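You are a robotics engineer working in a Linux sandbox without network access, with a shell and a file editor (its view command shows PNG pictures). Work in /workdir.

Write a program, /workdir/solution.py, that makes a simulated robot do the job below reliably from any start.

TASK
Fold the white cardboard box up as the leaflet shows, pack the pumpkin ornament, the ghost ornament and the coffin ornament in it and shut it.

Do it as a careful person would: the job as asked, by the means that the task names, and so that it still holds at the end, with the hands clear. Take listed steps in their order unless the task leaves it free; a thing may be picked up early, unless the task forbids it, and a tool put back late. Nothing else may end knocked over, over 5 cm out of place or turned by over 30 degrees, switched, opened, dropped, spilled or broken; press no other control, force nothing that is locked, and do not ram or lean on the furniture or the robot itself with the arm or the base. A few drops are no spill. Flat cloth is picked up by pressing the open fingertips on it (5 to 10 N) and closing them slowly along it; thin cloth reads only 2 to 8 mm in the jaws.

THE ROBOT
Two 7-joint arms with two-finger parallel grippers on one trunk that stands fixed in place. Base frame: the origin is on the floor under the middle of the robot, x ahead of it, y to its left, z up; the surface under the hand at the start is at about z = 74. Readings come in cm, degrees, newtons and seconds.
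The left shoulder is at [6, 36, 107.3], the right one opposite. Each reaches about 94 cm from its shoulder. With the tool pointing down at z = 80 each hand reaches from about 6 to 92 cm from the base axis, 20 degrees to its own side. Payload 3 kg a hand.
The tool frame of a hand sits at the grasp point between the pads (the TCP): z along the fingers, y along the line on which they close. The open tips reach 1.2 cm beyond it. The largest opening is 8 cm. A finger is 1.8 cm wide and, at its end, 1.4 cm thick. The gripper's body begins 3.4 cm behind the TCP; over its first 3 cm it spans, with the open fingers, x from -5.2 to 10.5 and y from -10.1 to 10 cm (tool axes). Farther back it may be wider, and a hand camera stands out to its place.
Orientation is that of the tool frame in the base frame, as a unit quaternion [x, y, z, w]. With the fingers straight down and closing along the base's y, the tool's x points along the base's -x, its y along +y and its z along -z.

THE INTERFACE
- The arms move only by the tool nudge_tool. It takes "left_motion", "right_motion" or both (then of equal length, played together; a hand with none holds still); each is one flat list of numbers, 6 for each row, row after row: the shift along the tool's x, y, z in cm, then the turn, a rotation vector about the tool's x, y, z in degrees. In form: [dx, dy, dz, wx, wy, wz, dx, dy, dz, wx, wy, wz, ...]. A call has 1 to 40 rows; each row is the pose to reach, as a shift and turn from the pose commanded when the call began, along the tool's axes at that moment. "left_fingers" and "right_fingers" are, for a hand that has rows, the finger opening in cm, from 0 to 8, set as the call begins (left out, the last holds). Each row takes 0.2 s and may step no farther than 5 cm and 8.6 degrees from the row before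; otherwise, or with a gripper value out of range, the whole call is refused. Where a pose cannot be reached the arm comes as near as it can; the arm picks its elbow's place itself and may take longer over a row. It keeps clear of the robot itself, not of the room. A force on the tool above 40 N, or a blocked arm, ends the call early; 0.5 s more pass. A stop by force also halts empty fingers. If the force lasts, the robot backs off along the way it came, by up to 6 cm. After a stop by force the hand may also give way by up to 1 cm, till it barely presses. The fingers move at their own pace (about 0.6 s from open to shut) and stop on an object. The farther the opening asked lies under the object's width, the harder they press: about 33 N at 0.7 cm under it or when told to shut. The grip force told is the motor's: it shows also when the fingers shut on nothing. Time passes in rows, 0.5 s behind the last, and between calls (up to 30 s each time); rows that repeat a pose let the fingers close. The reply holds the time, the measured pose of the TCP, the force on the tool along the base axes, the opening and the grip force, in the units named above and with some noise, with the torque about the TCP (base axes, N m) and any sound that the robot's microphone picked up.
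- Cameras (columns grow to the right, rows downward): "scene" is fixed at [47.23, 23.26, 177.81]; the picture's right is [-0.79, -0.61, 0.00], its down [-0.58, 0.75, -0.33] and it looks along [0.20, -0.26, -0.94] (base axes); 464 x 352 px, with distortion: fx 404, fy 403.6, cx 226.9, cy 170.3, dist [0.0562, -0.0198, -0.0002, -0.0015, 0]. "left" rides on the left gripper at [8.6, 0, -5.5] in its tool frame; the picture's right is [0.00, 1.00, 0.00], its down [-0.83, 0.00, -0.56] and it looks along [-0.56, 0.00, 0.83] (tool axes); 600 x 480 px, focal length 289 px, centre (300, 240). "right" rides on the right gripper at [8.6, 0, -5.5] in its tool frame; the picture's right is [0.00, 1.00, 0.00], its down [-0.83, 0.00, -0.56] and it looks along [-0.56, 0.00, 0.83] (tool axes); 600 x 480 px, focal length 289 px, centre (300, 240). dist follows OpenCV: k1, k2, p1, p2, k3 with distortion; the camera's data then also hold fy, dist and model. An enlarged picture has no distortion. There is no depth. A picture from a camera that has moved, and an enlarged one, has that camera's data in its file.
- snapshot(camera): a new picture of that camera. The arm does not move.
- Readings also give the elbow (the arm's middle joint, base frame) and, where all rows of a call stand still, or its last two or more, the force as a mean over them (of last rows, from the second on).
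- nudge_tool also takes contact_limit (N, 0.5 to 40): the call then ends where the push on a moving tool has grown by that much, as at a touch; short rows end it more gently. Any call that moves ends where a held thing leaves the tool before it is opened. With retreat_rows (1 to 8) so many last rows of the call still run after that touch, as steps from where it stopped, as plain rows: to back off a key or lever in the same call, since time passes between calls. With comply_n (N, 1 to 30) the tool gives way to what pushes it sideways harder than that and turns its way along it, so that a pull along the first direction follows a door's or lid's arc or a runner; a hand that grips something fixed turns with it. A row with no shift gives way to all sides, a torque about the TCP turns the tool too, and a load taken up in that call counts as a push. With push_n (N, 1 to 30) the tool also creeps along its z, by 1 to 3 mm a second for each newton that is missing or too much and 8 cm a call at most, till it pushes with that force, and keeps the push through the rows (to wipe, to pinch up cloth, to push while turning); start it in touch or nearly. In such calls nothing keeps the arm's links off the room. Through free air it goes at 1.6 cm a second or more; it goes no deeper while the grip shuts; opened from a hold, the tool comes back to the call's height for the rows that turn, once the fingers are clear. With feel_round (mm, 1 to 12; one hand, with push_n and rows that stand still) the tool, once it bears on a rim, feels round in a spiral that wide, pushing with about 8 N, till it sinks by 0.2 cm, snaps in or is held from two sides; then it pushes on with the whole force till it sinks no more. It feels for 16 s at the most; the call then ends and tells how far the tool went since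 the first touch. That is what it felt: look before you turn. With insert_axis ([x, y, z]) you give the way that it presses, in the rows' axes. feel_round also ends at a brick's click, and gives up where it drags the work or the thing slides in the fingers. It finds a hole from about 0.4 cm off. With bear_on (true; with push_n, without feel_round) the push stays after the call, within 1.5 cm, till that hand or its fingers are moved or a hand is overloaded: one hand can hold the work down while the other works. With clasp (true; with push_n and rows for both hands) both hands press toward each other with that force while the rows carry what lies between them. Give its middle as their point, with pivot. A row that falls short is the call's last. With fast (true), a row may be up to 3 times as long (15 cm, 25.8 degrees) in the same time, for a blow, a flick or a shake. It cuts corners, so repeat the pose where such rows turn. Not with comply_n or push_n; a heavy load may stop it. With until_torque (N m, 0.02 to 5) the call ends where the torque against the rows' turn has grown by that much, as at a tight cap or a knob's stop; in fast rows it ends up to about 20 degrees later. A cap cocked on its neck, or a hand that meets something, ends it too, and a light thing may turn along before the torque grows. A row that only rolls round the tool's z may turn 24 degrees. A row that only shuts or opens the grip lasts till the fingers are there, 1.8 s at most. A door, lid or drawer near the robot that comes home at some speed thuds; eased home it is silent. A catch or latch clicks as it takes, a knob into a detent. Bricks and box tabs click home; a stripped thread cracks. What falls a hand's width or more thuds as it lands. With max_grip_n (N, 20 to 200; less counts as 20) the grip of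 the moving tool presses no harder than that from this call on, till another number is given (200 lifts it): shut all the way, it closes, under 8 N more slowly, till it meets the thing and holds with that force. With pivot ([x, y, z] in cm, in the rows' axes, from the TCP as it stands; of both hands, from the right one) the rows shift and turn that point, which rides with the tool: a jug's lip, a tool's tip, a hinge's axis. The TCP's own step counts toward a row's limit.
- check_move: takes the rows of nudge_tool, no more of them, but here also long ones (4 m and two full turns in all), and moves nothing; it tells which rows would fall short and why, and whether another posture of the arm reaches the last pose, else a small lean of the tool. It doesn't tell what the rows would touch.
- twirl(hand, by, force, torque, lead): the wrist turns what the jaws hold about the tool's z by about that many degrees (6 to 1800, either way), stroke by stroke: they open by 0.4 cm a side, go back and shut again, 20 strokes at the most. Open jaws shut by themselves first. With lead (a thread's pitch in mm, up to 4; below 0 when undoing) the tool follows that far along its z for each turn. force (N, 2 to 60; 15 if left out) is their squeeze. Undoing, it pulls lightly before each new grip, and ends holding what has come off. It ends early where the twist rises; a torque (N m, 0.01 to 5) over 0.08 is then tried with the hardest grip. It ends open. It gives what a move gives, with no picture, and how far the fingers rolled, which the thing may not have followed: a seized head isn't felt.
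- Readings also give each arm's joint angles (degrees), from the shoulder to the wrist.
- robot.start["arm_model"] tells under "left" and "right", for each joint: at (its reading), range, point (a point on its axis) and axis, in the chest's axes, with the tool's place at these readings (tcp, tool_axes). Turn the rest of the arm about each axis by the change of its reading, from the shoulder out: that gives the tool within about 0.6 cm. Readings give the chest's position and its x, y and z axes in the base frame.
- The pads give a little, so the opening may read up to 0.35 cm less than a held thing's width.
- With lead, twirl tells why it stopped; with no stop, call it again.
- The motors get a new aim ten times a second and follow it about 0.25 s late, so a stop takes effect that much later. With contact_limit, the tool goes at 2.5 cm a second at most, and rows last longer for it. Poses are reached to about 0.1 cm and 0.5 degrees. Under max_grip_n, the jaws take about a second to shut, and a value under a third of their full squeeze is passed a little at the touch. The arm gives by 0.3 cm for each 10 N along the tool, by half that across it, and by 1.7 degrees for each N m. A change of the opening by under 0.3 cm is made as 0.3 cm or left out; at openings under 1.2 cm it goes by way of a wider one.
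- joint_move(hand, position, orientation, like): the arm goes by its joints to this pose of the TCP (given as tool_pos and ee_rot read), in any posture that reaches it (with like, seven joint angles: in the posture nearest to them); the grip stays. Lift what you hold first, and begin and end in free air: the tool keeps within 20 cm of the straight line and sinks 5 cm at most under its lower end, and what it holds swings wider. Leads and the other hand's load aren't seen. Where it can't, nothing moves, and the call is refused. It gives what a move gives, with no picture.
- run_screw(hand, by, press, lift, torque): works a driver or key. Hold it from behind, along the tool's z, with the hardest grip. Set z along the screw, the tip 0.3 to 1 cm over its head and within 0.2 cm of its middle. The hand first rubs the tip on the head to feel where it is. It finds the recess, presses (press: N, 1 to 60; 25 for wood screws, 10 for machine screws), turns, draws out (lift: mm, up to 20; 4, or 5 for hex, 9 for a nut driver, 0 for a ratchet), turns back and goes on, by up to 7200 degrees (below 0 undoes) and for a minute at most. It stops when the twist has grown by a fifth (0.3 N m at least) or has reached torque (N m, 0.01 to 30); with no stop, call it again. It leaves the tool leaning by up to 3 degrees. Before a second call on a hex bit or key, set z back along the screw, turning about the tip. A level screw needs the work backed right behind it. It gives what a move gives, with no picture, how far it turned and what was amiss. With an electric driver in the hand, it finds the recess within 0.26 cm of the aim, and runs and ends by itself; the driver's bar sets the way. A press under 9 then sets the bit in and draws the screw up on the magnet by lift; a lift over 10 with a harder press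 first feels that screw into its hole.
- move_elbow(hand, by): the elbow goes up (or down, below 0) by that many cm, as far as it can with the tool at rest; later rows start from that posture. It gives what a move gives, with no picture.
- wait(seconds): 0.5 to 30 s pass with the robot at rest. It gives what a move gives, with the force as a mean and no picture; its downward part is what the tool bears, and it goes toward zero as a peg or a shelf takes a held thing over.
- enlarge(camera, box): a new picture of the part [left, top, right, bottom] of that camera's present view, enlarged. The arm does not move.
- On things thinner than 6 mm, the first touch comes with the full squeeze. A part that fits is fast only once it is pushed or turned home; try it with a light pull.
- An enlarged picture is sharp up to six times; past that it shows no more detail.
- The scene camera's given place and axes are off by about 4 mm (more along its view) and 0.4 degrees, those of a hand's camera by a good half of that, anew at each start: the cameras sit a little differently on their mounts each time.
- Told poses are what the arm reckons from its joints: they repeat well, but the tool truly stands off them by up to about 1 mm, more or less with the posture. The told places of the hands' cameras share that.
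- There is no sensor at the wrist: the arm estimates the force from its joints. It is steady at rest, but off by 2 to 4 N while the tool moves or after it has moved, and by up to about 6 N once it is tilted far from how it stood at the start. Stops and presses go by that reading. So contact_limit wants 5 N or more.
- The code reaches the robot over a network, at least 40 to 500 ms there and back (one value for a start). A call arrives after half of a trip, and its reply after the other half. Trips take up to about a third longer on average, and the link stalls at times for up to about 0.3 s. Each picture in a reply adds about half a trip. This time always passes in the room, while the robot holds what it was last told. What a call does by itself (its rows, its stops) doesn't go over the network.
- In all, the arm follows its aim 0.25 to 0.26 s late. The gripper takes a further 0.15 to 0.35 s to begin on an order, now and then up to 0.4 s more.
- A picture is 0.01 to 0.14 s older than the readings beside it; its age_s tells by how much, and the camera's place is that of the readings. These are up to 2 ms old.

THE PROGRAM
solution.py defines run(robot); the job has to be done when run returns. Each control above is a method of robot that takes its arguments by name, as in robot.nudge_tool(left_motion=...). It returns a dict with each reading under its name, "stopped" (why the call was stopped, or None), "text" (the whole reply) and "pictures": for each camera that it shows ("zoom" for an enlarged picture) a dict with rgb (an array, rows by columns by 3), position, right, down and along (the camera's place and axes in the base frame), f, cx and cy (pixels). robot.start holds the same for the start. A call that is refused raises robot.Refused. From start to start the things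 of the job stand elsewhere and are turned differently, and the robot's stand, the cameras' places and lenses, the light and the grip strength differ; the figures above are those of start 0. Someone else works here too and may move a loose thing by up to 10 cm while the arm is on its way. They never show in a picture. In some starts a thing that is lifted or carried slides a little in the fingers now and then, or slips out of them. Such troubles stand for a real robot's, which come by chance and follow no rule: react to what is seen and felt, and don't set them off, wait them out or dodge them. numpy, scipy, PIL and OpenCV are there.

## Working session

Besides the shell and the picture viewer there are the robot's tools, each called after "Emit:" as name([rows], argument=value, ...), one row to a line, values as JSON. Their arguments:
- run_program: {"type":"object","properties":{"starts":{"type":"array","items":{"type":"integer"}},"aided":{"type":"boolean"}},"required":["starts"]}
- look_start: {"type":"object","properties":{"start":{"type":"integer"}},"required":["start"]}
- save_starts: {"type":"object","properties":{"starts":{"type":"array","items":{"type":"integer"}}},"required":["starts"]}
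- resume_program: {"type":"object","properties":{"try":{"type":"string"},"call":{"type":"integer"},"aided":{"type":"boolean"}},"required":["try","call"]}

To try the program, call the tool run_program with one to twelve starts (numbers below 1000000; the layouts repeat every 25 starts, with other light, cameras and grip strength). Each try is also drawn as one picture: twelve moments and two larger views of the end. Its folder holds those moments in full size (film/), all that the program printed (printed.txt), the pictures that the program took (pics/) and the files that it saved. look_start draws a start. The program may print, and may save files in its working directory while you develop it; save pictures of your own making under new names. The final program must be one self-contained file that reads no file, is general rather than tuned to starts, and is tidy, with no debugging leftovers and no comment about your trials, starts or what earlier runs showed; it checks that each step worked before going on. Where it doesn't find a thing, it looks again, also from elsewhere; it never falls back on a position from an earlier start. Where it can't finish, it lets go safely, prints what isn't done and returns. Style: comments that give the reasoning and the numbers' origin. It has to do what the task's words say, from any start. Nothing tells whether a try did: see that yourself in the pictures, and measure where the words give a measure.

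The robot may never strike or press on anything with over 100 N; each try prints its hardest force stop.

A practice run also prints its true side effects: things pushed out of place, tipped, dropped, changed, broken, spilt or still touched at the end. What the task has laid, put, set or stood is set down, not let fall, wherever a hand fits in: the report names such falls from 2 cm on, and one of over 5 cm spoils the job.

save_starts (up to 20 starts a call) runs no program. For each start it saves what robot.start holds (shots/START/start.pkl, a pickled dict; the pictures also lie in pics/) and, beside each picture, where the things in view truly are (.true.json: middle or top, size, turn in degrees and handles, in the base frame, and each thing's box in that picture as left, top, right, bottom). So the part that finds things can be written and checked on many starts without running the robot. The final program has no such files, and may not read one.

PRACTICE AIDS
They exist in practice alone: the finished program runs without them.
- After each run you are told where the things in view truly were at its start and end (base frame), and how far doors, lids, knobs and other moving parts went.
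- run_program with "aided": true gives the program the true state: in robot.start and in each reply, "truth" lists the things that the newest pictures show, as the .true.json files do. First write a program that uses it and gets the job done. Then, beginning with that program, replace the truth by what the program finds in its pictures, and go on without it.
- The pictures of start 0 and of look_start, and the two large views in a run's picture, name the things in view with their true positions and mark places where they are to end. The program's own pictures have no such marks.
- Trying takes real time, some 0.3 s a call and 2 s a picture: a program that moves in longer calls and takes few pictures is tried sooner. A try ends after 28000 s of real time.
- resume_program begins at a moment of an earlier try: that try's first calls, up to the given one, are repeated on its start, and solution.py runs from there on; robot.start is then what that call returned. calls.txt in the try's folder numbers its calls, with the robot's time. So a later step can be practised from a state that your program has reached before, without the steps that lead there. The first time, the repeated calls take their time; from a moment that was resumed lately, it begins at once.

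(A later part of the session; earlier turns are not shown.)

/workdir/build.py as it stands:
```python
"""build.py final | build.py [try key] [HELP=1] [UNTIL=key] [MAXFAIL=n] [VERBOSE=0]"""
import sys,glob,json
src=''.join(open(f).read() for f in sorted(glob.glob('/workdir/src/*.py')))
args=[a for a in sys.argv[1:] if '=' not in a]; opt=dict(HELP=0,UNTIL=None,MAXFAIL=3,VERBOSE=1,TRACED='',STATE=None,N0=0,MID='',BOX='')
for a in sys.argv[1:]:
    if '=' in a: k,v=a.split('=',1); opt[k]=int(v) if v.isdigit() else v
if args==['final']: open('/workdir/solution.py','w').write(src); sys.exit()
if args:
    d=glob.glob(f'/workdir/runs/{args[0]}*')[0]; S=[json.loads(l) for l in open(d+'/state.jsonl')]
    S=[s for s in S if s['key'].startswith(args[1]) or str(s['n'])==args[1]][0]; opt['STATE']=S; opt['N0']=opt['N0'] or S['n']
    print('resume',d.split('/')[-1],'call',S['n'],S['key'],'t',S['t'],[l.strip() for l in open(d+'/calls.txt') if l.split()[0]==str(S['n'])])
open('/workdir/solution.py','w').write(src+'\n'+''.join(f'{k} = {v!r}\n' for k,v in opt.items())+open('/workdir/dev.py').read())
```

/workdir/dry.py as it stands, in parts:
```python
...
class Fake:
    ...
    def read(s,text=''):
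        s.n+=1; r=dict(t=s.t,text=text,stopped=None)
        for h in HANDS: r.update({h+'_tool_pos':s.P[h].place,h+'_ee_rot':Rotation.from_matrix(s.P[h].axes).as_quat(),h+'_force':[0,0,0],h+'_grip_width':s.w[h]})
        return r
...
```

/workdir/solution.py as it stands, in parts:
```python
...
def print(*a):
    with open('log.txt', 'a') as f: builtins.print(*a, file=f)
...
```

Emit:
resume_program(try="060_start126", call=558, aided=true)

```text
start 126: the program ran to its end; ended at 1228 s after 42 calls; force stops 0; side effects: none; picture: runs/061_start126/film.png
truly, at the start (base frame, cm): white cardboard box middle [73.7, 24.6, 74.1], turned 161.0 degrees; pumpkin ornament middle [60.8, -23.4, 75.8], turned -72.0 degrees; white cardboard box inside top [73.7, 24.4, 74.3], turned 161.0 degrees; ghost ornament middle [69.0, -20.7, 75.8], turned -72.0 degrees; coffin ornament middle [77.4, -18.0, 75.8], turned -72.0 degrees; white cardboard box right back ear middle [60.7, 17.8, 74.1], turned to 0.0 degrees (shut 90.0, open 0.0); white cardboard box right lid wing middle [58.3, 7.6, 74.1], turned to 0.0 degrees (shut 90.0, open 0.0); ornament board middle [69.0, -20.7, 74.4], turned -72.0 degrees; white cardboard box right side middle [64.1, 27.9, 74.1], turned to -0.0 degrees (shut 90.0, open 0.0); white cardboard box lid flap middle [63.8, -4.1, 74.1], turned to 0.0 degrees (shut 90.0, open 0.0); white cardboard box back wall middle [70.3, 14.5, 74.1], turned to -0.0 degrees (shut 90.0, open 0.0); white cardboard box lid middle [67.0, 5.0, 74.1], turned to 0.0 degrees (shut 90.0, open 0.0); white cardboard box right front ear middle [67.7, 38.0, 74.1], turned to -0.0 degrees (shut 90.0, open 0.0); pumpkin lid middle [78.6, -36.5,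 77.7], turned -90.0 degrees; white cardboard box left back ear middle [79.8, 11.3, 74.1], turned to 0.0 degrees (shut 90.0, open 0.0); white cardboard box left lid wing middle [75.5, 1.7, 74.1], turned to 0.0 degrees (shut 90.0, open 0.0)
truly, at the end (base frame, cm): white cardboard box inside top [59.0, 21.0, 74.3], turned 180.0 degrees; white cardboard box wall top middle [59.1, 29.0, 79.1], turned to 87.4 degrees (shut 90.0, open 0.0); white cardboard box right side middle [51.3, 21.2, 76.6], turned to 89.6 degrees (shut 90.0, open 0.0); white cardboard box front wall middle [59.1, 29.3, 76.6], turned to 89.4 degrees (shut 90.0, open 0.0); white cardboard box right lid wing middle [51.8, 20.8, 76.9], turned to 89.5 degrees (shut 90.0, open 0.0); white cardboard box inner wall middle [59.1, 28.6, 76.7], turned to 91.7 degrees (shut 90.0, open 0.0); white cardboard box lid flap middle [59.1, 28.2, 76.5], turned to 85.3 degrees (shut 90.0, open 0.0); white cardboard box lid middle [59.0, 20.5, 78.8], turned to 94.4 degrees (shut 90.0, open 0.0); folded orange t-shirt middle [70.6, 54.6, 77.1], turned -89.0 degrees; white cardboard box left side middle [66.7, 21.1, 76.6], turned to 89.6 degrees (shut 90.0, open 0.0); white cardboard box back wall middle [58.9, 12.9, 76.6], turned to 87.6 degrees (shut 90.0, open 0.0)
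truly, parts that move: white cardboard box right back ear turns from 90 (shut) to 0 (open) degrees: 0 at the start, 0 to 0 on the way, 0 at the end; white cardboard box right lid wing turns from 90 (shut) to 0 (open) degrees: 0 at the start, 0 to 95.8 on the way, 89.5 at the end; white cardboard box right side turns from 90 (shut) to 0 (open) degrees: -0 at the start, -0 to 89.6 on the way, 89.6 at the end; white cardboard box lid flap turns from 90 (shut) to 0 (open) degrees: 0 at the start, 0 to 100.2 on the way, 85.3 at the end; white cardboard box back wall turns from 90 (shut) to 0 (open) degrees: -0 at the start, -0 to 90.5 on the way, 87.6 at the end; white cardboard box lid turns from 90 (shut) to 0 (open) degrees: 0 at the start, -0.7 to 94.4 on the way, 94.4 at the end; white cardboard box right front ear turns from 90 (shut) to 0 (open) degrees: -0 at the start, -0 to 89.8 on the way, 89.6 at the end; white cardboard box left back ear turns from 90 (shut) to 0 (open) degrees: 0 at the start, 0 to 0 on the way, 0 at the end
```

```bash
cd /workdir && cat runs/061_start126/log.txt | cut -c1-190
```

```text
== [558] shut[] t1131
  [566] press lag[0.18 0.09 0.62] F16 FW=90 WT=87 IW=92 BW=48 lid=37 flap=62 FS=89 fw=96 NS=89 NFE=90 nw=90
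    [568]  r w0.0 g21 z20.53 F-1,2
    [570] BW=90 lid=48 r w0.0 g22 z6.82 F-2,2
    [571] lid=53 r w0.0 g22 z6.90 F-1,4
    [572] BW=86 lid=64 r w0.0 g22 z6.75 F0,7
    [573] BW=85 lid=67 r w0.0 g22 z6.69 F0,11
    [574] BW=84 lid=68 r w0.0 g22 z6.68 F1,14
  [581] tuck_flap BW=86 lid=83 flap=92
  [583] press_lid_home lid=94 flap=86 fw=94
  [592] look r s0.94 (58.9,21.0,179) e[-0.11 -0.23 -0.66] fw=99/94 flap=36/85 BW=88/88 lid=92/94
The box is folded, packed and shut.
end [600] t1228 box(59,21,-180) FW=89 BW=88 lid=94 flap=85 fw=94 nw=90
```

```bash
cd /workdir && cp -r src src_061 && python3 build.py final && cat > lint.py <<'E'
import ast,re
s=open('solution.py').read(); t=ast.parse(s)
used={n.id for n in ast.walk(t) if isinstance(n,ast.Name) and isinstance(n.ctx,ast.Load)}|{n.attr for n in ast.walk(t) if isinstance(n,ast.Attribute)}
for n in ast.walk(t):
    if isinstance(n,(ast.FunctionDef,ast.ClassDef)) and n.name not in used and n.name not in('run','__init__'): print('unused def',n.name)
    if isinstance(n,ast.FunctionDef):
        loads={x.id for x in ast.walk(n) if isinstance(x,ast.Name) and isinstance(x.ctx,ast.Load)}
        for x in ast.walk(n):
            if isinstance(x,ast.Name) and isinstance(x.ctx,ast.Store) and x.id not in loads and x.id!='_': print('unused local',n.name,x.id)
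        for a in n.args.args:
            if a.arg not in loads and a.arg!='self': print('unused arg',n.name,a.arg)
for n in t.body:
    if isinstance(n,ast.Assign):
        for x in ast.walk(n.targets[0]):
            if isinstance(x,ast.Name) and x.id not in used: print('unused const',x.id)
for i,l in enumerate(s.split('\n'),1):
    if len(l)>120: print('long',i,len(l))
    if re.search(r'(?i)#.*\b(trial run|run \d|start \d|earlier|seen in|tries)\b',l): print(i,l)
print(len(s.split('\n')))
E
python3 lint.py
```

```text
long 1067 121
1564
```

Emit:
run_program(starts=[200,201,202,203,204,205,206,207,208,209,210,213])

```text
start 200: the program ran to its end; ended at 1164 s after 577 calls; force stops 0; side effects: coffin ornament was let fall 4 cm into its place; picture: runs/062_start200/film.png
truly, at the start (base frame, cm): white cardboard box middle [75.0, 21.7, 74.1], turned 157.0 degrees; pumpkin ornament middle [61.0, -20.5, 75.8], turned -94.0 degrees; white cardboard box inside top [74.9, 21.6, 74.3], turned 157.0 degrees; ghost ornament middle [69.5, -21.1, 75.8], turned -94.0 degrees; coffin ornament middle [78.3, -21.7, 75.8], turned -94.0 degrees; white cardboard box right side middle [65.7, 25.7, 74.1], turned to -0.0 degrees (shut 90.0, open 0.0); white cardboard box right back ear middle [61.5, 16.0, 74.1], turned to 0.0 degrees (shut 90.0, open 0.0); white cardboard box right front ear middle [70.0, 35.6, 74.1], turned to -0.0 degrees (shut 90.0, open 0.0); white cardboard box back wall middle [70.8, 12.0, 74.1], turned to -0.0 degrees (shut 90.0, open 0.0); ornament board middle [69.5, -21.1, 74.4], turned -94.0 degrees; white cardboard box front wall middle [79.2, 31.5, 74.1], turned to -0.0 degrees (shut 90.0, open 0.0); white cardboard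 box lid flap middle [63.0, -6.2, 74.1], turned to 0.0 degrees (shut 90.0, open 0.0); white cardboard box wall top middle [80.3, 34.0, 74.1], turned to -0.0 degrees (shut 90.0, open 0.0); white cardboard box right lid wing middle [58.3, 6.0, 74.1], turned to 0.0 degrees (shut 90.0, open 0.0); white cardboard box left side middle [84.3, 17.7, 74.1], turned to -0.0 degrees (shut 90.0, open 0.0); white cardboard box inner wall middle [81.4, 36.6, 74.1], turned to 0.0 degrees (shut 90.0, open 0.0)
truly, at the end (base frame, cm): white cardboard box middle [59.4, 17.2, 74.1], turned -180.0 degrees; pumpkin ornament middle [61.0, -20.5, 75.8], turned -94.0 degrees; white cardboard box inside top [59.4, 17.0, 74.3], turned -180.0 degrees; ghost ornament middle [62.5, 14.6, 75.2], turned -89.0 degrees; coffin ornament middle [82.0, -11.3, 75.6], turned -165.0 degrees; folded orange t-shirt middle [70.6, 54.6, 77.1], turned -89.0 degrees; folded orange t-shirt middle [71.6, 55.0, 75.0], turned -91.0 degrees; white cardboard box lid flap middle [59.6, -12.1, 75.9], turned to 61.9 degrees (shut 90.0, open 0.0); white cardboard box wall top middle [59.4, 25.1, 79.1], turned to 88.3 degrees (shut 90.0, open 0.0); white cardboard box front wall middle [59.4, 25.4, 76.6], turned to 89.4 degrees (shut 90.0, open 0.0); white cardboard box inner wall middle [59.4, 24.7, 76.6], turned to 90.8 degrees (shut 90.0, open 0.0); white cardboard box right front ear middle [54.6, 25.0, 76.6], turned to 89.6 degrees (shut 90.0, open 0.0); white cardboard box right lid wing middle [52.5, -3.9, 76.0], turned to 95.3 degrees (shut 90.0, open 0.0); ornament board middle [69.5, -21.1, 74.4], turned -94.0 degrees; white cardboard box lid middle [59.5, -3.5, 74.1], turned to -0.0 degrees (shut 90.0, open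 0.0); white cardboard box left lid wing middle [66.6, -3.8, 76.0], turned to 93.8 degrees (shut 90.0, open 0.0)
truly, parts that move: white cardboard box right side turns from 90 (shut) to 0 (open) degrees: -0 at the start, -0 to 142.7 on the way, 89.2 at the end; white cardboard box right back ear turns from 90 (shut) to 0 (open) degrees: 0 at the start, -13.8 to 157.1 on the way, 89.5 at the end; white cardboard box right front ear turns from 90 (shut) to 0 (open) degrees: -0 at the start, -13.6 to 160.6 on the way, 89.6 at the end; white cardboard box back wall turns from 90 (shut) to 0 (open) degrees: -0 at the start, -0.5 to -0 on the way, -0 at the end; white cardboard box front wall turns from 90 (shut) to 0 (open) degrees: -0 at the start, -0 to 90.7 on the way, 89.4 at the end; white cardboard box lid flap turns from 90 (shut) to 0 (open) degrees: 0 at the start, 0 to 110.1 on the way, 61.9 at the end; white cardboard box wall top turns from 90 (shut) to 0 (open) degrees: -0 at the start, -0 to 97.3 on the way, 88.3 at the end; white cardboard box right lid wing turns from 90 (shut) to 0 (open) degrees: 0 at the start, 0 to 161.9 on the way, 95.3 at the end
Trying to pack the coffin: stopped in row 7 (right hand): the held thing left the tool; the commanded pose is now the measured one
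Trying to pack the coffin: the coffin is nowhere to be seen
Trying to pack the coffin: the coffin is nowhere to be seen
Trying to pack the coffin: the coffin is nowhere to be seen
Not done: pack the coffin; pack the pumpkin; shut the lid; take the hands away

start 201: the program ran to its end; ended at 1010 s after 546 calls; force stops 0; side effects: none; picture: runs/062_start201/film.png
truly, at the start (base frame, cm): white cardboard box middle [73.7, 24.6, 74.1], turned 161.0 degrees; pumpkin ornament middle [60.8, -23.4, 75.8], turned -72.0 degrees; white cardboard box inside top [73.7, 24.4, 74.3], turned 161.0 degrees; ghost ornament middle [69.0, -20.7, 75.8], turned -72.0 degrees; coffin ornament middle [77.4, -18.0, 75.8], turned -72.0 degrees; white cardboard box right back ear middle [60.7, 17.8, 74.1], turned to 0.0 degrees (shut 90.0, open 0.0); white cardboard box right side middle [64.1, 27.9, 74.1], turned to -0.0 degrees (shut 90.0, open 0.0); white cardboard box right lid wing middle [58.3, 7.6, 74.1], turned to 0.0 degrees (shut 90.0, open 0.0); white cardboard box back wall middle [70.3, 14.5, 74.1], turned to -0.0 degrees (shut 90.0, open 0.0); ornament board middle [69.0, -20.7, 74.4], turned -72.0 degrees; white cardboard box right front ear middle [67.7, 38.0, 74.1], turned to -0.0 degrees (shut 90.0, open 0.0); white cardboard box lid middle [67.0, 5.0, 74.1], turned to 0.0 degrees (shut 90.0, open 0.0); white cardboard box front wall middle [77.2, 34.6, 74.1], turned to -0.0 degrees (shut 90.0, open 0.0); pumpkin lid middle [78.6, -36.5, 77.7], turned -90.0 degrees; white cardboard box lid flap middle [63.8, -4.1, 74.1], turned to 0.0 degrees (shut 90.0, open 0.0); white cardboard box wall top middle [78.1, 37.2, 74.1], turned to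 -0.0 degrees (shut 90.0, open 0.0)
truly, at the end (base frame, cm): white cardboard box middle [59.0, 18.6, 74.1], turned 180.0 degrees; white cardboard box inside top [59.0, 18.4, 74.3], turned 180.0 degrees; ghost ornament middle [62.1, 16.1, 75.2], turned -90.0 degrees; coffin ornament middle [55.8, 16.1, 75.2], turned -91.0 degrees; white cardboard box wall top middle [59.0, 26.5, 79.1], turned to 88.4 degrees (shut 90.0, open 0.0); white cardboard box front wall middle [59.0, 26.8, 76.6], turned to 89.4 degrees (shut 90.0, open 0.0); white cardboard box inner wall middle [59.0, 26.1, 76.6], turned to 90.7 degrees (shut 90.0, open 0.0); white cardboard box right side middle [51.3, 18.6, 76.6], turned to 89.5 degrees (shut 90.0, open 0.0); white cardboard box right lid wing middle [51.8, 18.2, 76.9], turned to 89.3 degrees (shut 90.0, open 0.0); white cardboard box lid middle [59.0, 17.9, 78.8], turned to 94.0 degrees (shut 90.0, open 0.0); white cardboard box right back ear middle [54.1, 10.8, 76.6], turned to 89.4 degrees (shut 90.0, open 0.0); folded orange t-shirt middle [70.6, 54.6, 77.1], turned -89.0 degrees; white cardboard box left side middle [66.7, 18.6, 76.6], turned to 89.5 degrees (shut 90.0, open 0.0); folded orange t-shirt middle [71.6, 55.0, 75.0], turned -91.0 degrees; white cardboard box back wall middle [59.0, 10.3, 76.6], turned to 87.7 degrees (shut 90.0, open 0.0)
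truly, parts that move: white cardboard box right back ear turns from 90 (shut) to 0 (open) degrees: 0 at the start, -13.9 to 157.7 on the way, 89.4 at the end; white cardboard box right side turns from 90 (shut) to 0 (open) degrees: -0 at the start, -0 to 142.8 on the way, 89.5 at the end; white cardboard box right lid wing turns from 90 (shut) to 0 (open) degrees: 0 at the start, 0 to 163.3 on the way, 89.3 at the end; white cardboard box back wall turns from 90 (shut) to 0 (open) degrees: -0 at the start, -0.3 to 90.5 on the way, 87.7 at the end; white cardboard box right front ear turns from 90 (shut) to 0 (open) degrees: -0 at the start, -13.7 to 158.1 on the way, 89.6 at the end; white cardboard box lid turns from 90 (shut) to 0 (open) degrees: 0 at the start, -0.9 to 94 on the way, 94 at the end; white cardboard box front wall turns from 90 (shut) to 0 (open) degrees: -0 at the start, -0 to 90.6 on the way, 89.4 at the end; white cardboard box lid flap turns from 90 (shut) to 0 (open) degrees: 0 at the start, 0 to 110.1 on the way, 85.8 at the end
The box is folded, packed and shut.

start 202: the program ran to its end; ended at 1140 s after 550 calls; force stops 0; side effects: none; picture: runs/062_start202/film.png
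truly, at the start (base frame, cm): white cardboard box middle [69.0, 23.3, 74.1], turned -180.0 degrees; pumpkin ornament middle [58.4, -17.4, 75.8], turned -107.0 degrees; white cardboard box inside top [69.0, 23.1, 74.3], turned -180.0 degrees; ghost ornament middle [66.6, -19.9, 75.8], turned -107.0 degrees; coffin ornament middle [75.1, -22.4, 75.8], turned -107.0 degrees; white cardboard box right side middle [58.9, 23.3, 74.1], turned to -0.0 degrees (shut 90.0, open 0.0); white cardboard box right back ear middle [59.0, 12.7, 74.1], turned to 0.0 degrees (shut 90.0, open 0.0); white cardboard box right front ear middle [58.9, 34.0, 74.1], turned to -0.0 degrees (shut 90.0, open 0.0); white cardboard box back wall middle [69.0, 12.6, 74.1], turned to -0.0 degrees (shut 90.0, open 0.0); ornament board middle [66.6, -19.9, 74.4], turned -107.0 degrees; white cardboard box right lid wing middle [60.0, 2.2, 74.1], turned to 0.0 degrees (shut 90.0, open 0.0); white cardboard box front wall middle [69.0, 33.9, 74.1], turned to -0.0 degrees (shut 90.0, open 0.0); white cardboard box wall top middle [69.0, 36.7, 74.1], turned to -0.0 degrees (shut 90.0, open 0.0); white cardboard box inner wall middle [69.0, 39.4, 74.1], turned to 0.0 degrees (shut 90.0, open 0.0); white cardboard box lid middle [69.1, 2.5, 74.1], turned to 0.0 degrees (shut 90.0, open 0.0); white cardboard box lid flap middle [69.1, -7.1, 74.1], turned to 0.0 degrees (shut 90.0, open 0.0)
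truly, at the end (base frame, cm): white cardboard box middle [58.9, 20.5, 74.1], turned 180.0 degrees; white cardboard box inside top [58.9, 20.3, 74.3], turned 180.0 degrees; ghost ornament middle [62.0, 18.1, 75.2], turned -90.0 degrees; coffin ornament middle [55.7, 17.8, 75.2], turned -85.0 degrees; white cardboard box wall top middle [59.0, 28.3, 79.1], turned to 88.3 degrees (shut 90.0, open 0.0); white cardboard box front wall middle [59.0, 28.7, 76.6], turned to 89.4 degrees (shut 90.0, open 0.0); white cardboard box right side middle [51.3, 20.5, 76.6], turned to 89.5 degrees (shut 90.0, open 0.0); white cardboard box inner wall middle [59.0, 27.9, 76.7], turned to 90.9 degrees (shut 90.0, open 0.0); white cardboard box right lid wing middle [51.7, 20.1, 76.9], turned to 89.6 degrees (shut 90.0, open 0.0); white cardboard box lid middle [58.9, 19.8, 78.8], turned to 94.1 degrees (shut 90.0, open 0.0); white cardboard box right back ear middle [54.0, 12.7, 76.6], turned to 89.4 degrees (shut 90.0, open 0.0); folded orange t-shirt middle [70.6, 54.6, 77.1], turned -89.0 degrees; white cardboard box left side middle [66.6, 20.4, 76.6], turned to 89.5 degrees (shut 90.0, open 0.0); white cardboard box back wall middle [58.9, 12.2, 76.6], turned to 87.7 degrees (shut 90.0, open 0.0); folded orange t-shirt middle [71.6, 55.0, 75.0], turned -91.0 degrees; ornament board middle [66.6, -19.9, 74.4], turned -107.0 degrees
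truly, parts that move: white cardboard box right side turns from 90 (shut) to 0 (open) degrees: -0 at the start, -0 to 142.4 on the way, 89.5 at the end; white cardboard box right back ear turns from 90 (shut) to 0 (open) degrees: 0 at the start, -13.1 to 156.3 on the way, 89.4 at the end; white cardboard box right front ear turns from 90 (shut) to 0 (open) degrees: -0 at the start, -12.8 to 157.2 on the way, 89.6 at the end; white cardboard box back wall turns from 90 (shut) to 0 (open) degrees: -0 at the start, -0.4 to 90.5 on the way, 87.7 at the end; white cardboard box right lid wing turns from 90 (shut) to 0 (open) degrees: 0 at the start, 0 to 163.7 on the way, 89.6 at the end; white cardboard box front wall turns from 90 (shut) to 0 (open) degrees: -0 at the start, -0 to 90.6 on the way, 89.4 at the end; white cardboard box wall top turns from 90 (shut) to 0 (open) degrees: -0 at the start, -0 to 98 on the way, 88.3 at the end; white cardboard box inner wall turns from 90 (shut) to 0 (open) degrees: 0 at the start, 0 to 106.6 on the way, 90.9 at the end
The box is folded, packed and shut.

start 203: the program ran to its end; ended at 1095 s after 550 calls; force stops 0; side effects: none; picture: runs/062_start203/film.png
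truly, at the start (base frame, cm): white cardboard box middle [72.1, 22.9, 74.1], turned 167.0 degrees; pumpkin ornament middle [58.2, -18.2, 75.8], turned -101.0 degrees; white cardboard box inside top [72.1, 22.8, 74.3], turned 167.0 degrees; ghost ornament middle [66.7, -19.9, 75.8], turned -101.0 degrees; coffin ornament middle [75.3, -21.6, 75.8], turned -101.0 degrees; white cardboard box right side middle [62.3, 25.2, 74.1], turned to -0.0 degrees (shut 90.0, open 0.0); white cardboard box right back ear middle [59.9, 14.9, 74.1], turned to 0.0 degrees (shut 90.0, open 0.0); ornament board middle [66.7, -19.9, 74.4], turned -101.0 degrees; white cardboard box right front ear middle [64.7, 35.7, 74.1], turned to -0.0 degrees (shut 90.0, open 0.0); white cardboard box lid flap middle [65.3, -6.6, 74.1], turned to 0.0 degrees (shut 90.0, open 0.0); white cardboard box right lid wing middle [58.5, 4.5, 74.1], turned to 0.0 degrees (shut 90.0, open 0.0); white cardboard box back wall middle [69.7, 12.6, 74.1], turned to -0.0 degrees (shut 90.0, open 0.0); white cardboard box front wall middle [74.5, 33.3, 74.1], turned to -0.0 degrees (shut 90.0, open 0.0); white cardboard box wall top middle [75.1, 36.0, 74.1], turned to -0.0 degrees (shut 90.0, open 0.0); white cardboard box inner wall middle [75.8, 38.7, 74.1], turned to 0.0 degrees (shut 90.0, open 0.0); white cardboard box lid middle [67.5, 2.7, 74.1], turned to 0.0 degrees (shut 90.0, open 0.0)
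truly, at the end (base frame, cm): white cardboard box middle [59.0, 19.6, 74.1], turned 180.0 degrees; white cardboard box inside top [59.0, 19.4, 74.3], turned 180.0 degrees; ghost ornament middle [62.2, 17.1, 75.2], turned -89.0 degrees; coffin ornament middle [55.9, 17.3, 75.2], turned -91.0 degrees; white cardboard box wall top middle [59.1, 27.5, 79.1], turned to 88.2 degrees (shut 90.0, open 0.0); white cardboard box front wall middle [59.1, 27.8, 76.6], turned to 89.4 degrees (shut 90.0, open 0.0); white cardboard box inner wall middle [59.1, 27.1, 76.7], turned to 91.0 degrees (shut 90.0, open 0.0); white cardboard box right side middle [51.4, 19.6, 76.6], turned to 89.4 degrees (shut 90.0, open 0.0); white cardboard box right lid wing middle [51.8, 19.3, 76.9], turned to 89.8 degrees (shut 90.0, open 0.0); white cardboard box lid middle [59.0, 19.0, 78.8], turned to 93.0 degrees (shut 90.0, open 0.0); white cardboard box right back ear middle [54.1, 11.8, 76.6], turned to 89.5 degrees (shut 90.0, open 0.0); folded orange t-shirt middle [70.6, 54.6, 77.1], turned -89.0 degrees; white cardboard box left side middle [66.7, 19.6, 76.6], turned to 89.4 degrees (shut 90.0, open 0.0); white cardboard box back wall middle [59.0, 11.4, 76.6], turned to 88.7 degrees (shut 90.0, open 0.0); folded orange t-shirt middle [71.6, 55.0, 75.0], turned -91.0 degrees; ornament board middle [66.7, -19.9, 74.4], turned -101.0 degrees
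truly, parts that move: white cardboard box right side turns from 90 (shut) to 0 (open) degrees: -0 at the start, -0 to 143.5 on the way, 89.4 at the end; white cardboard box right back ear turns from 90 (shut) to 0 (open) degrees: 0 at the start, -16.4 to 157.4 on the way, 89.5 at the end; white cardboard box right front ear turns from 90 (shut) to 0 (open) degrees: -0 at the start, -16 to 159 on the way, 89.6 at the end; white cardboard box lid flap turns from 90 (shut) to 0 (open) degrees: 0 at the start, 0 to 107.9 on the way, 87 at the end; white cardboard box right lid wing turns from 90 (shut) to 0 (open) degrees: 0 at the start, 0 to 160.5 on the way, 89.8 at the end; white cardboard box back wall turns from 90 (shut) to 0 (open) degrees: -0 at the start, -0.2 to 90.5 on the way, 88.7 at the end; white cardboard box front wall turns from 90 (shut) to 0 (open) degrees: -0 at the start, -0 to 90.6 on the way, 89.4 at the end; white cardboard box wall top turns from 90 (shut) to 0 (open) degrees: -0 at the start, -0 to 97.4 on the way, 88.2 at the end
The box is folded, packed and shut.

start 204: the program ran to its end; ended at 257 s after 152 calls; force stops 0; side effects: none; picture: runs/062_start204/film.png
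truly, at the start (base frame, cm): white cardboard box middle [71.7, 18.3, 74.1], turned 173.0 degrees; pumpkin ornament middle [60.1, -21.8, 75.8], turned -80.0 degrees; white cardboard box inside top [71.6, 18.1, 74.3], turned 173.0 degrees; ghost ornament middle [68.6, -20.4, 75.8], turned -80.0 degrees; coffin ornament middle [77.2, -19.0, 75.8], turned -80.0 degrees; white cardboard box right side middle [61.6, 19.5, 74.1], turned to -0.0 degrees (shut 90.0, open 0.0); white cardboard box right front ear middle [62.9, 30.2, 74.1], turned to -0.0 degrees (shut 90.0, open 0.0); white cardboard box right back ear middle [60.4, 9.0, 74.1], turned to 0.0 degrees (shut 90.0, open 0.0); white cardboard box front wall middle [72.9, 28.8, 74.1], turned to -0.0 degrees (shut 90.0, open 0.0); white cardboard box wall top middle [73.3, 31.6, 74.1], turned to -0.0 degrees (shut 90.0, open 0.0); ornament board middle [68.6, -20.4, 74.4], turned -80.0 degrees; white cardboard box inner wall middle [73.6, 34.3, 74.1], turned to 0.0 degrees (shut 90.0, open 0.0); pumpkin lid middle [78.6, -36.5, 77.7], turned -90.0 degrees; white cardboard box back wall middle [70.4, 7.7, 74.1], turned to -0.0 degrees (shut 90.0, open 0.0); white cardboard box lid flap middle [68.0, -11.9, 74.1], turned to 0.0 degrees (shut 90.0, open 0.0); white cardboard box left side middle [81.7, 17.1, 74.1], turned to -0.0 degrees (shut 90.0, open 0.0)
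truly, at the end (base frame, cm): white cardboard box middle [71.7, 18.3, 74.1], turned 173.0 degrees; pumpkin ornament middle [60.1, -21.8, 75.8], turned -80.0 degrees; white cardboard box inside top [71.6, 18.1, 74.3], turned 173.0 degrees; ghost ornament middle [68.6, -20.4, 75.8], turned -80.0 degrees; coffin ornament middle [77.2, -19.0, 75.8], turned -80.0 degrees; white cardboard box right front ear middle [62.9, 30.2, 74.1], turned to -0.0 degrees (shut 90.0, open 0.0); white cardboard box right side middle [61.6, 19.5, 74.1], turned to -0.0 degrees (shut 90.0, open 0.0); folded orange t-shirt middle [70.6, 54.6, 77.1], turned -89.0 degrees; folded orange t-shirt middle [71.6, 55.0, 75.0], turned -91.0 degrees; white cardboard box inner wall middle [73.6, 34.3, 74.1], turned to 0.0 degrees (shut 90.0, open 0.0); white cardboard box wall top middle [73.3, 31.6, 74.1], turned to -0.0 degrees (shut 90.0, open 0.0)
truly, parts that move: white cardboard box right side turns from 90 (shut) to 0 (open) degrees: -0 at the start, -0 to -0 on the way, -0 at the end; white cardboard box right front ear turns from 90 (shut) to 0 (open) degrees: -0 at the start, -0 to -0 on the way, -0 at the end; white cardboard box right back ear turns from 90 (shut) to 0 (open) degrees: 0 at the start, 0 to 0 on the way, 0 at the end; white cardboard box front wall turns from 90 (shut) to 0 (open) degrees: -0 at the start, -0 to -0 on the way, -0 at the end; white cardboard box wall top turns from 90 (shut) to 0 (open) degrees: -0 at the start, -0 to -0 on the way, -0 at the end; white cardboard box inner wall turns from 90 (shut) to 0 (open) degrees: 0 at the start, 0 to 0 on the way, 0 at the end; white cardboard box back wall turns from 90 (shut) to 0 (open) degrees: -0 at the start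, -0 to -0 on the way, -0 at the end; white cardboard box lid flap turns from 90 (shut) to 0 (open) degrees: 0 at the start, 0 to 0 on the way, 0 at the end
Trying to find the blank: the box is not where it should be
Trying to find the blank: the box is not where it should be
Trying to find the blank: the box is not where it should be
Trying to find the blank: the box is not where it should be
Not done: find the blank; raise the sides; fold the back ears; fold the front ears; lock the front wall; fold the flap and the wings; pack the ghost; pack the coffin; pack the pumpkin; shut the lid; take the hands away

start 205: the program ran to its end; ended at 1064 s after 550 calls; force stops 0; side effects: none; picture: runs/062_start205/film.png
truly, at the start (base frame, cm): white cardboard box middle [69.8, 8.2, 74.1], turned -169.0 degrees; pumpkin ornament middle [58.3, -28.8, 75.8], turned -103.0 degrees; white cardboard box inside top [69.8, 8.0, 74.3], turned -169.0 degrees; ghost ornament middle [66.7, -30.6, 75.8], turned -103.0 degrees; coffin ornament middle [75.3, -32.6, 75.8], turned -103.0 degrees; ornament board middle [66.7, -30.6, 74.4], turned -103.0 degrees; white cardboard box right front ear middle [57.8, 16.7, 74.1], turned to -0.0 degrees (shut 90.0, open 0.0); pumpkin lid middle [78.6, -46.5, 77.7], turned -90.0 degrees; white cardboard box right side middle [59.9, 6.2, 74.1], turned to -0.0 degrees (shut 90.0, open 0.0); white cardboard box lid flap middle [75.8, -21.6, 74.1], turned to 0.0 degrees (shut 90.0, open 0.0); white cardboard box right lid wing middle [65.0, -14.3, 74.1], turned to 0.0 degrees (shut 90.0, open 0.0); white cardboard box front wall middle [67.7, 18.6, 74.1], turned to -0.0 degrees (shut 90.0, open 0.0); white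 cardboard box wall top middle [67.2, 21.3, 74.1], turned to -0.0 degrees (shut 90.0, open 0.0); white cardboard box inner wall middle [66.6, 24.0, 74.1], turned to 0.0 degrees (shut 90.0, open 0.0); white cardboard box right back ear middle [62.0, -4.2, 74.1], turned to 0.0 degrees (shut 90.0, open 0.0); plywood bat middle [85.8, -46.5, 77.6], turned -90.0 degrees
truly, at the end (base frame, cm): white cardboard box middle [63.4, 9.1, 74.1], turned 180.0 degrees; white cardboard box inside top [63.4, 9.0, 74.3], turned 180.0 degrees; ghost ornament middle [66.5, 6.5, 75.2], turned -90.0 degrees; coffin ornament middle [60.2, 6.6, 75.2], turned -93.0 degrees; ornament board middle [66.7, -30.7, 74.4], turned -103.0 degrees; folded orange t-shirt middle [70.6, 44.5, 77.1], turned -89.0 degrees; white cardboard box wall top middle [63.4, 17.0, 79.1], turned to 85.8 degrees (shut 90.0, open 0.0); folded orange t-shirt middle [71.6, 44.9, 75.0], turned -91.0 degrees; white cardboard box front wall middle [63.4, 17.3, 76.6], turned to 89.4 degrees (shut 90.0, open 0.0); white cardboard box inner wall middle [63.4, 16.6, 76.7], turned to 93.3 degrees (shut 90.0, open 0.0); white cardboard box right side middle [55.8, 9.1, 76.6], turned to 89.4 degrees (shut 90.0, open 0.0); white cardboard box right lid wing middle [56.2, 8.8, 76.9], turned to 89.5 degrees (shut 90.0, open 0.0)
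truly, parts that move: white cardboard box right front ear turns from 90 (shut) to 0 (open) degrees: -0 at the start, -14.5 to 159.1 on the way, 89.6 at the end; white cardboard box right side turns from 90 (shut) to 0 (open) degrees: -0 at the start, -0 to 143.2 on the way, 89.4 at the end; white cardboard box lid flap turns from 90 (shut) to 0 (open) degrees: 0 at the start, 0 to 108.9 on the way, 86.7 at the end; white cardboard box right lid wing turns from 90 (shut) to 0 (open) degrees: 0 at the start, 0 to 161.6 on the way, 89.5 at the end; white cardboard box front wall turns from 90 (shut) to 0 (open) degrees: -0 at the start, -0 to 90.6 on the way, 89.4 at the end; white cardboard box wall top turns from 90 (shut) to 0 (open) degrees: -0 at the start, -0 to 88.5 on the way, 85.8 at the end; white cardboard box inner wall turns from 90 (shut) to 0 (open) degrees: 0 at the start, 0 to 110 on the way, 93.3 at the end; white cardboard box right back ear turns from 90 (shut) to 0 (open) degrees: 0 at the start, -14.8 to 158.1 on the way, 89.5 at the end
The box is folded, packed and shut.

start 206: the program ran to its end; ended at 1079 s after 551 calls; force stops 0; side effects: none; picture: runs/062_start206/film.png
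truly, at the start (base frame, cm): white cardboard box middle [69.9, 18.0, 74.1], turned -175.0 degrees; pumpkin ornament middle [61.1, -19.3, 75.8], turned -95.0 degrees; white cardboard box inside top [69.9, 17.8, 74.3], turned -175.0 degrees; ghost ornament middle [69.6, -20.1, 75.8], turned -95.0 degrees; coffin ornament middle [78.4, -20.9, 75.8], turned -95.0 degrees; white cardboard box right side middle [59.8, 17.1, 74.1], turned to -0.0 degrees (shut 90.0, open 0.0); white cardboard box right front ear middle [58.8, 27.8, 74.1], turned to -0.0 degrees (shut 90.0, open 0.0); white cardboard box front wall middle [68.9, 28.5, 74.1], turned to -0.0 degrees (shut 90.0, open 0.0); white cardboard box right back ear middle [60.8, 6.5, 74.1], turned to 0.0 degrees (shut 90.0, open 0.0); white cardboard box wall top middle [68.7, 31.3, 74.1], turned to -0.0 degrees (shut 90.0, open 0.0); white cardboard box back wall middle [70.8, 7.4, 74.1], turned to -0.0 degrees (shut 90.0, open 0.0); white cardboard box inner wall middle [68.4, 34.1, 74.1], turned to 0.0 degrees (shut 90.0, open 0.0); white cardboard box left side middle [79.9, 18.9, 74.1], turned to -0.0 degrees (shut 90.0, open 0.0); white cardboard box left front ear middle [79.0, 29.6, 74.1], turned to -0.0 degrees (shut 90.0, open 0.0); white cardboard box left back ear middle [80.9, 8.3, 74.1], turned to 0.0 degrees (shut 90.0, open 0.0); white cardboard box right lid wing middle [62.7, -3.8, 74.1], turned to 0.0 degrees (shut 90.0, open 0.0)
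truly, at the end (base frame, cm): white cardboard box middle [59.0, 18.4, 74.1], turned 180.0 degrees; white cardboard box inside top [59.0, 18.3, 74.3], turned 180.0 degrees; ghost ornament middle [61.9, 15.9, 75.2], turned -91.0 degrees; coffin ornament middle [55.8, 16.0, 75.2], turned -93.0 degrees; white cardboard box wall top middle [59.0, 26.3, 79.1], turned to 87.9 degrees (shut 90.0, open 0.0); white cardboard box front wall middle [59.0, 26.6, 76.6], turned to 89.4 degrees (shut 90.0, open 0.0); white cardboard box inner wall middle [59.0, 25.9, 76.7], turned to 91.3 degrees (shut 90.0, open 0.0); white cardboard box right side middle [51.3, 18.5, 76.6], turned to 89.5 degrees (shut 90.0, open 0.0); white cardboard box right lid wing middle [51.7, 18.0, 76.9], turned to 89.8 degrees (shut 90.0, open 0.0); white cardboard box lid middle [59.0, 17.7, 78.8], turned to 94.2 degrees (shut 90.0, open 0.0); white cardboard box right back ear middle [54.0, 10.6, 76.6], turned to 89.4 degrees (shut 90.0, open 0.0); folded orange t-shirt middle [70.6, 54.6, 77.1], turned -89.0 degrees; white cardboard box left side middle [66.6, 18.4, 76.6], turned to 89.5 degrees (shut 90.0, open 0.0); folded orange t-shirt middle [71.6, 55.0, 75.0], turned -91.0 degrees; white cardboard box back wall middle [58.9, 10.2, 76.6], turned to 87.6 degrees (shut 90.0, open 0.0)
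truly, parts that move: white cardboard box right side turns from 90 (shut) to 0 (open) degrees: -0 at the start, -0 to 142.5 on the way, 89.5 at the end; white cardboard box right front ear turns from 90 (shut) to 0 (open) degrees: -0 at the start, -13.1 to 157.9 on the way, 89.6 at the end; white cardboard box front wall turns from 90 (shut) to 0 (open) degrees: -0 at the start, -0 to 90.6 on the way, 89.4 at the end; white cardboard box right back ear turns from 90 (shut) to 0 (open) degrees: 0 at the start, -13.4 to 156.3 on the way, 89.4 at the end; white cardboard box wall top turns from 90 (shut) to 0 (open) degrees: -0 at the start, -0 to 97 on the way, 87.9 at the end; white cardboard box back wall turns from 90 (shut) to 0 (open) degrees: -0 at the start, -0.2 to 90.5 on the way, 87.6 at the end; white cardboard box inner wall turns from 90 (shut) to 0 (open) degrees: 0 at the start, 0 to 105.6 on the way, 91.3 at the end; white cardboard box left side turns from 90 (shut) to 0 (open) degrees: -0 at the start, -0 to 142.2 on the way, 89.5 at the end
The box is folded, packed and shut.

start 207: the program ran to its end; ended at 1268 s after 545 calls; force stops 0; side effects: none; picture: runs/062_start207/film.png
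truly, at the start (base frame, cm): white cardboard box middle [67.4, 16.0, 74.1], turned -173.0 degrees; pumpkin ornament middle [60.8, -21.3, 75.8], turned -88.0 degrees; white cardboard box inside top [67.4, 15.9, 74.3], turned -173.0 degrees; ghost ornament middle [69.4, -21.1, 75.8], turned -88.0 degrees; coffin ornament middle [78.2, -20.8, 75.8], turned -88.0 degrees; white cardboard box right side middle [57.3, 14.8, 74.1], turned to -0.0 degrees (shut 90.0, open 0.0); white cardboard box right front ear middle [56.1, 25.5, 74.1], turned to -0.0 degrees (shut 90.0, open 0.0); ornament board middle [69.4, -21.1, 74.4], turned -88.0 degrees; white cardboard box front wall middle [66.1, 26.6, 74.1], turned to -0.0 degrees (shut 90.0, open 0.0); white cardboard box right lid wing middle [60.9, -6.0, 74.1], turned to 0.0 degrees (shut 90.0, open 0.0); white cardboard box wall top middle [65.8, 29.3, 74.1], turned to -0.0 degrees (shut 90.0, open 0.0); white cardboard box right back ear middle [58.6, 4.3, 74.1], turned to 0.0 degrees (shut 90.0, open 0.0); white cardboard box inner wall middle [65.4, 32.1, 74.1], turned to 0.0 degrees (shut 90.0, open 0.0); white cardboard box lid flap middle [71.0, -14.1, 74.1], turned to 0.0 degrees (shut 90.0, open 0.0); white cardboard box back wall middle [68.7, 5.5, 74.1], turned to -0.0 degrees (shut 90.0, open 0.0); white cardboard box left side middle [77.4, 17.2, 74.1], turned to -0.0 degrees (shut 90.0, open 0.0)
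truly, at the end (base frame, cm): white cardboard box middle [60.2, 16.4, 74.1], turned 180.0 degrees; white cardboard box inside top [60.2, 16.3, 74.3], turned 180.0 degrees; ghost ornament middle [63.3, 13.7, 75.2], turned -92.0 degrees; coffin ornament middle [57.0, 13.8, 75.2], turned -83.0 degrees; white cardboard box wall top middle [60.2, 24.3, 79.1], turned to 86.3 degrees (shut 90.0, open 0.0); white cardboard box front wall middle [60.2, 24.6, 76.6], turned to 89.4 degrees (shut 90.0, open 0.0); white cardboard box inner wall middle [60.2, 23.9, 76.7], turned to 92.8 degrees (shut 90.0, open 0.0); white cardboard box right side middle [52.5, 16.5, 76.6], turned to 89.5 degrees (shut 90.0, open 0.0); white cardboard box right lid wing middle [53.0, 16.0, 76.9], turned to 89.7 degrees (shut 90.0, open 0.0); white cardboard box lid middle [60.2, 15.7, 78.8], turned to 94.1 degrees (shut 90.0, open 0.0); folded orange t-shirt middle [70.6, 54.6, 77.1], turned -89.0 degrees; folded orange t-shirt middle [71.6, 55.0, 75.0], turned -91.0 degrees; white cardboard box right back ear middle [55.2, 8.6, 76.6], turned to 89.6 degrees (shut 90.0, open 0.0)
truly, parts that move: white cardboard box right side turns from 90 (shut) to 0 (open) degrees: -0 at the start, -0 to 142.6 on the way, 89.5 at the end; white cardboard box right front ear turns from 90 (shut) to 0 (open) degrees: -0 at the start, -13.4 to 156.7 on the way, 89.6 at the end; white cardboard box front wall turns from 90 (shut) to 0 (open) degrees: -0 at the start, -0 to 90.6 on the way, 89.4 at the end; white cardboard box right lid wing turns from 90 (shut) to 0 (open) degrees: 0 at the start, 0 to 163.3 on the way, 89.7 at the end; white cardboard box wall top turns from 90 (shut) to 0 (open) degrees: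 -0 at the start, -0 to 89.1 on the way, 86.3 at the end; white cardboard box right back ear turns from 90 (shut) to 0 (open) degrees: 0 at the start, -13.7 to 157.9 on the way, 89.6 at the end; white cardboard box inner wall turns from 90 (shut) to 0 (open) degrees: 0 at the start, 0 to 110.2 on the way, 92.8 at the end; white cardboard box lid flap turns from 90 (shut) to 0 (open) degrees: 0 at the start, 0 to 110.5 on the way, 85.6 at the end
The box is folded, packed and shut.

start 208: the program ran to its end; ended at 1211 s after 551 calls; force stops 0; side effects: none; picture: runs/062_start208/film.png
truly, at the start (base frame, cm): white cardboard box middle [66.5, 21.2, 74.1], turned 166.0 degrees; pumpkin ornament middle [57.8, -22.3, 75.8], turned -79.0 degrees; white cardboard box inside top [66.5, 21.1, 74.3], turned 166.0 degrees; ghost ornament middle [66.2, -20.7, 75.8], turned -79.0 degrees; coffin ornament middle [74.9, -19.1, 75.8], turned -79.0 degrees; ornament board middle [66.2, -20.7, 74.4], turned -79.0 degrees; white cardboard box right side middle [56.7, 23.6, 74.1], turned to -0.0 degrees (shut 90.0, open 0.0); white cardboard box right front ear middle [59.2, 34.0, 74.1], turned to -0.0 degrees (shut 90.0, open 0.0); white cardboard box lid flap middle [59.4, -8.3, 74.1], turned to 0.0 degrees (shut 90.0, open 0.0); white cardboard box right back ear middle [54.2, 13.3, 74.1], turned to 0.0 degrees (shut 90.0, open 0.0); white cardboard box front wall middle [69.0, 31.6, 74.1], turned to -0.0 degrees (shut 90.0, open 0.0); white cardboard box wall top middle [69.6, 34.3, 74.1], turned to -0.0 degrees (shut 90.0, open 0.0); white cardboard box inner wall middle [70.3, 36.9, 74.1], turned to 0.0 degrees (shut 90.0, open 0.0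); white cardboard box lid middle [61.7, 1.1, 74.1], turned to 0.0 degrees (shut 90.0, open 0.0); white cardboard box left lid wing middle [70.4, -1.4, 74.1], turned to 0.0 degrees (shut 90.0, open 0.0); pumpkin lid middle [78.6, -36.5, 77.7], turned -90.0 degrees
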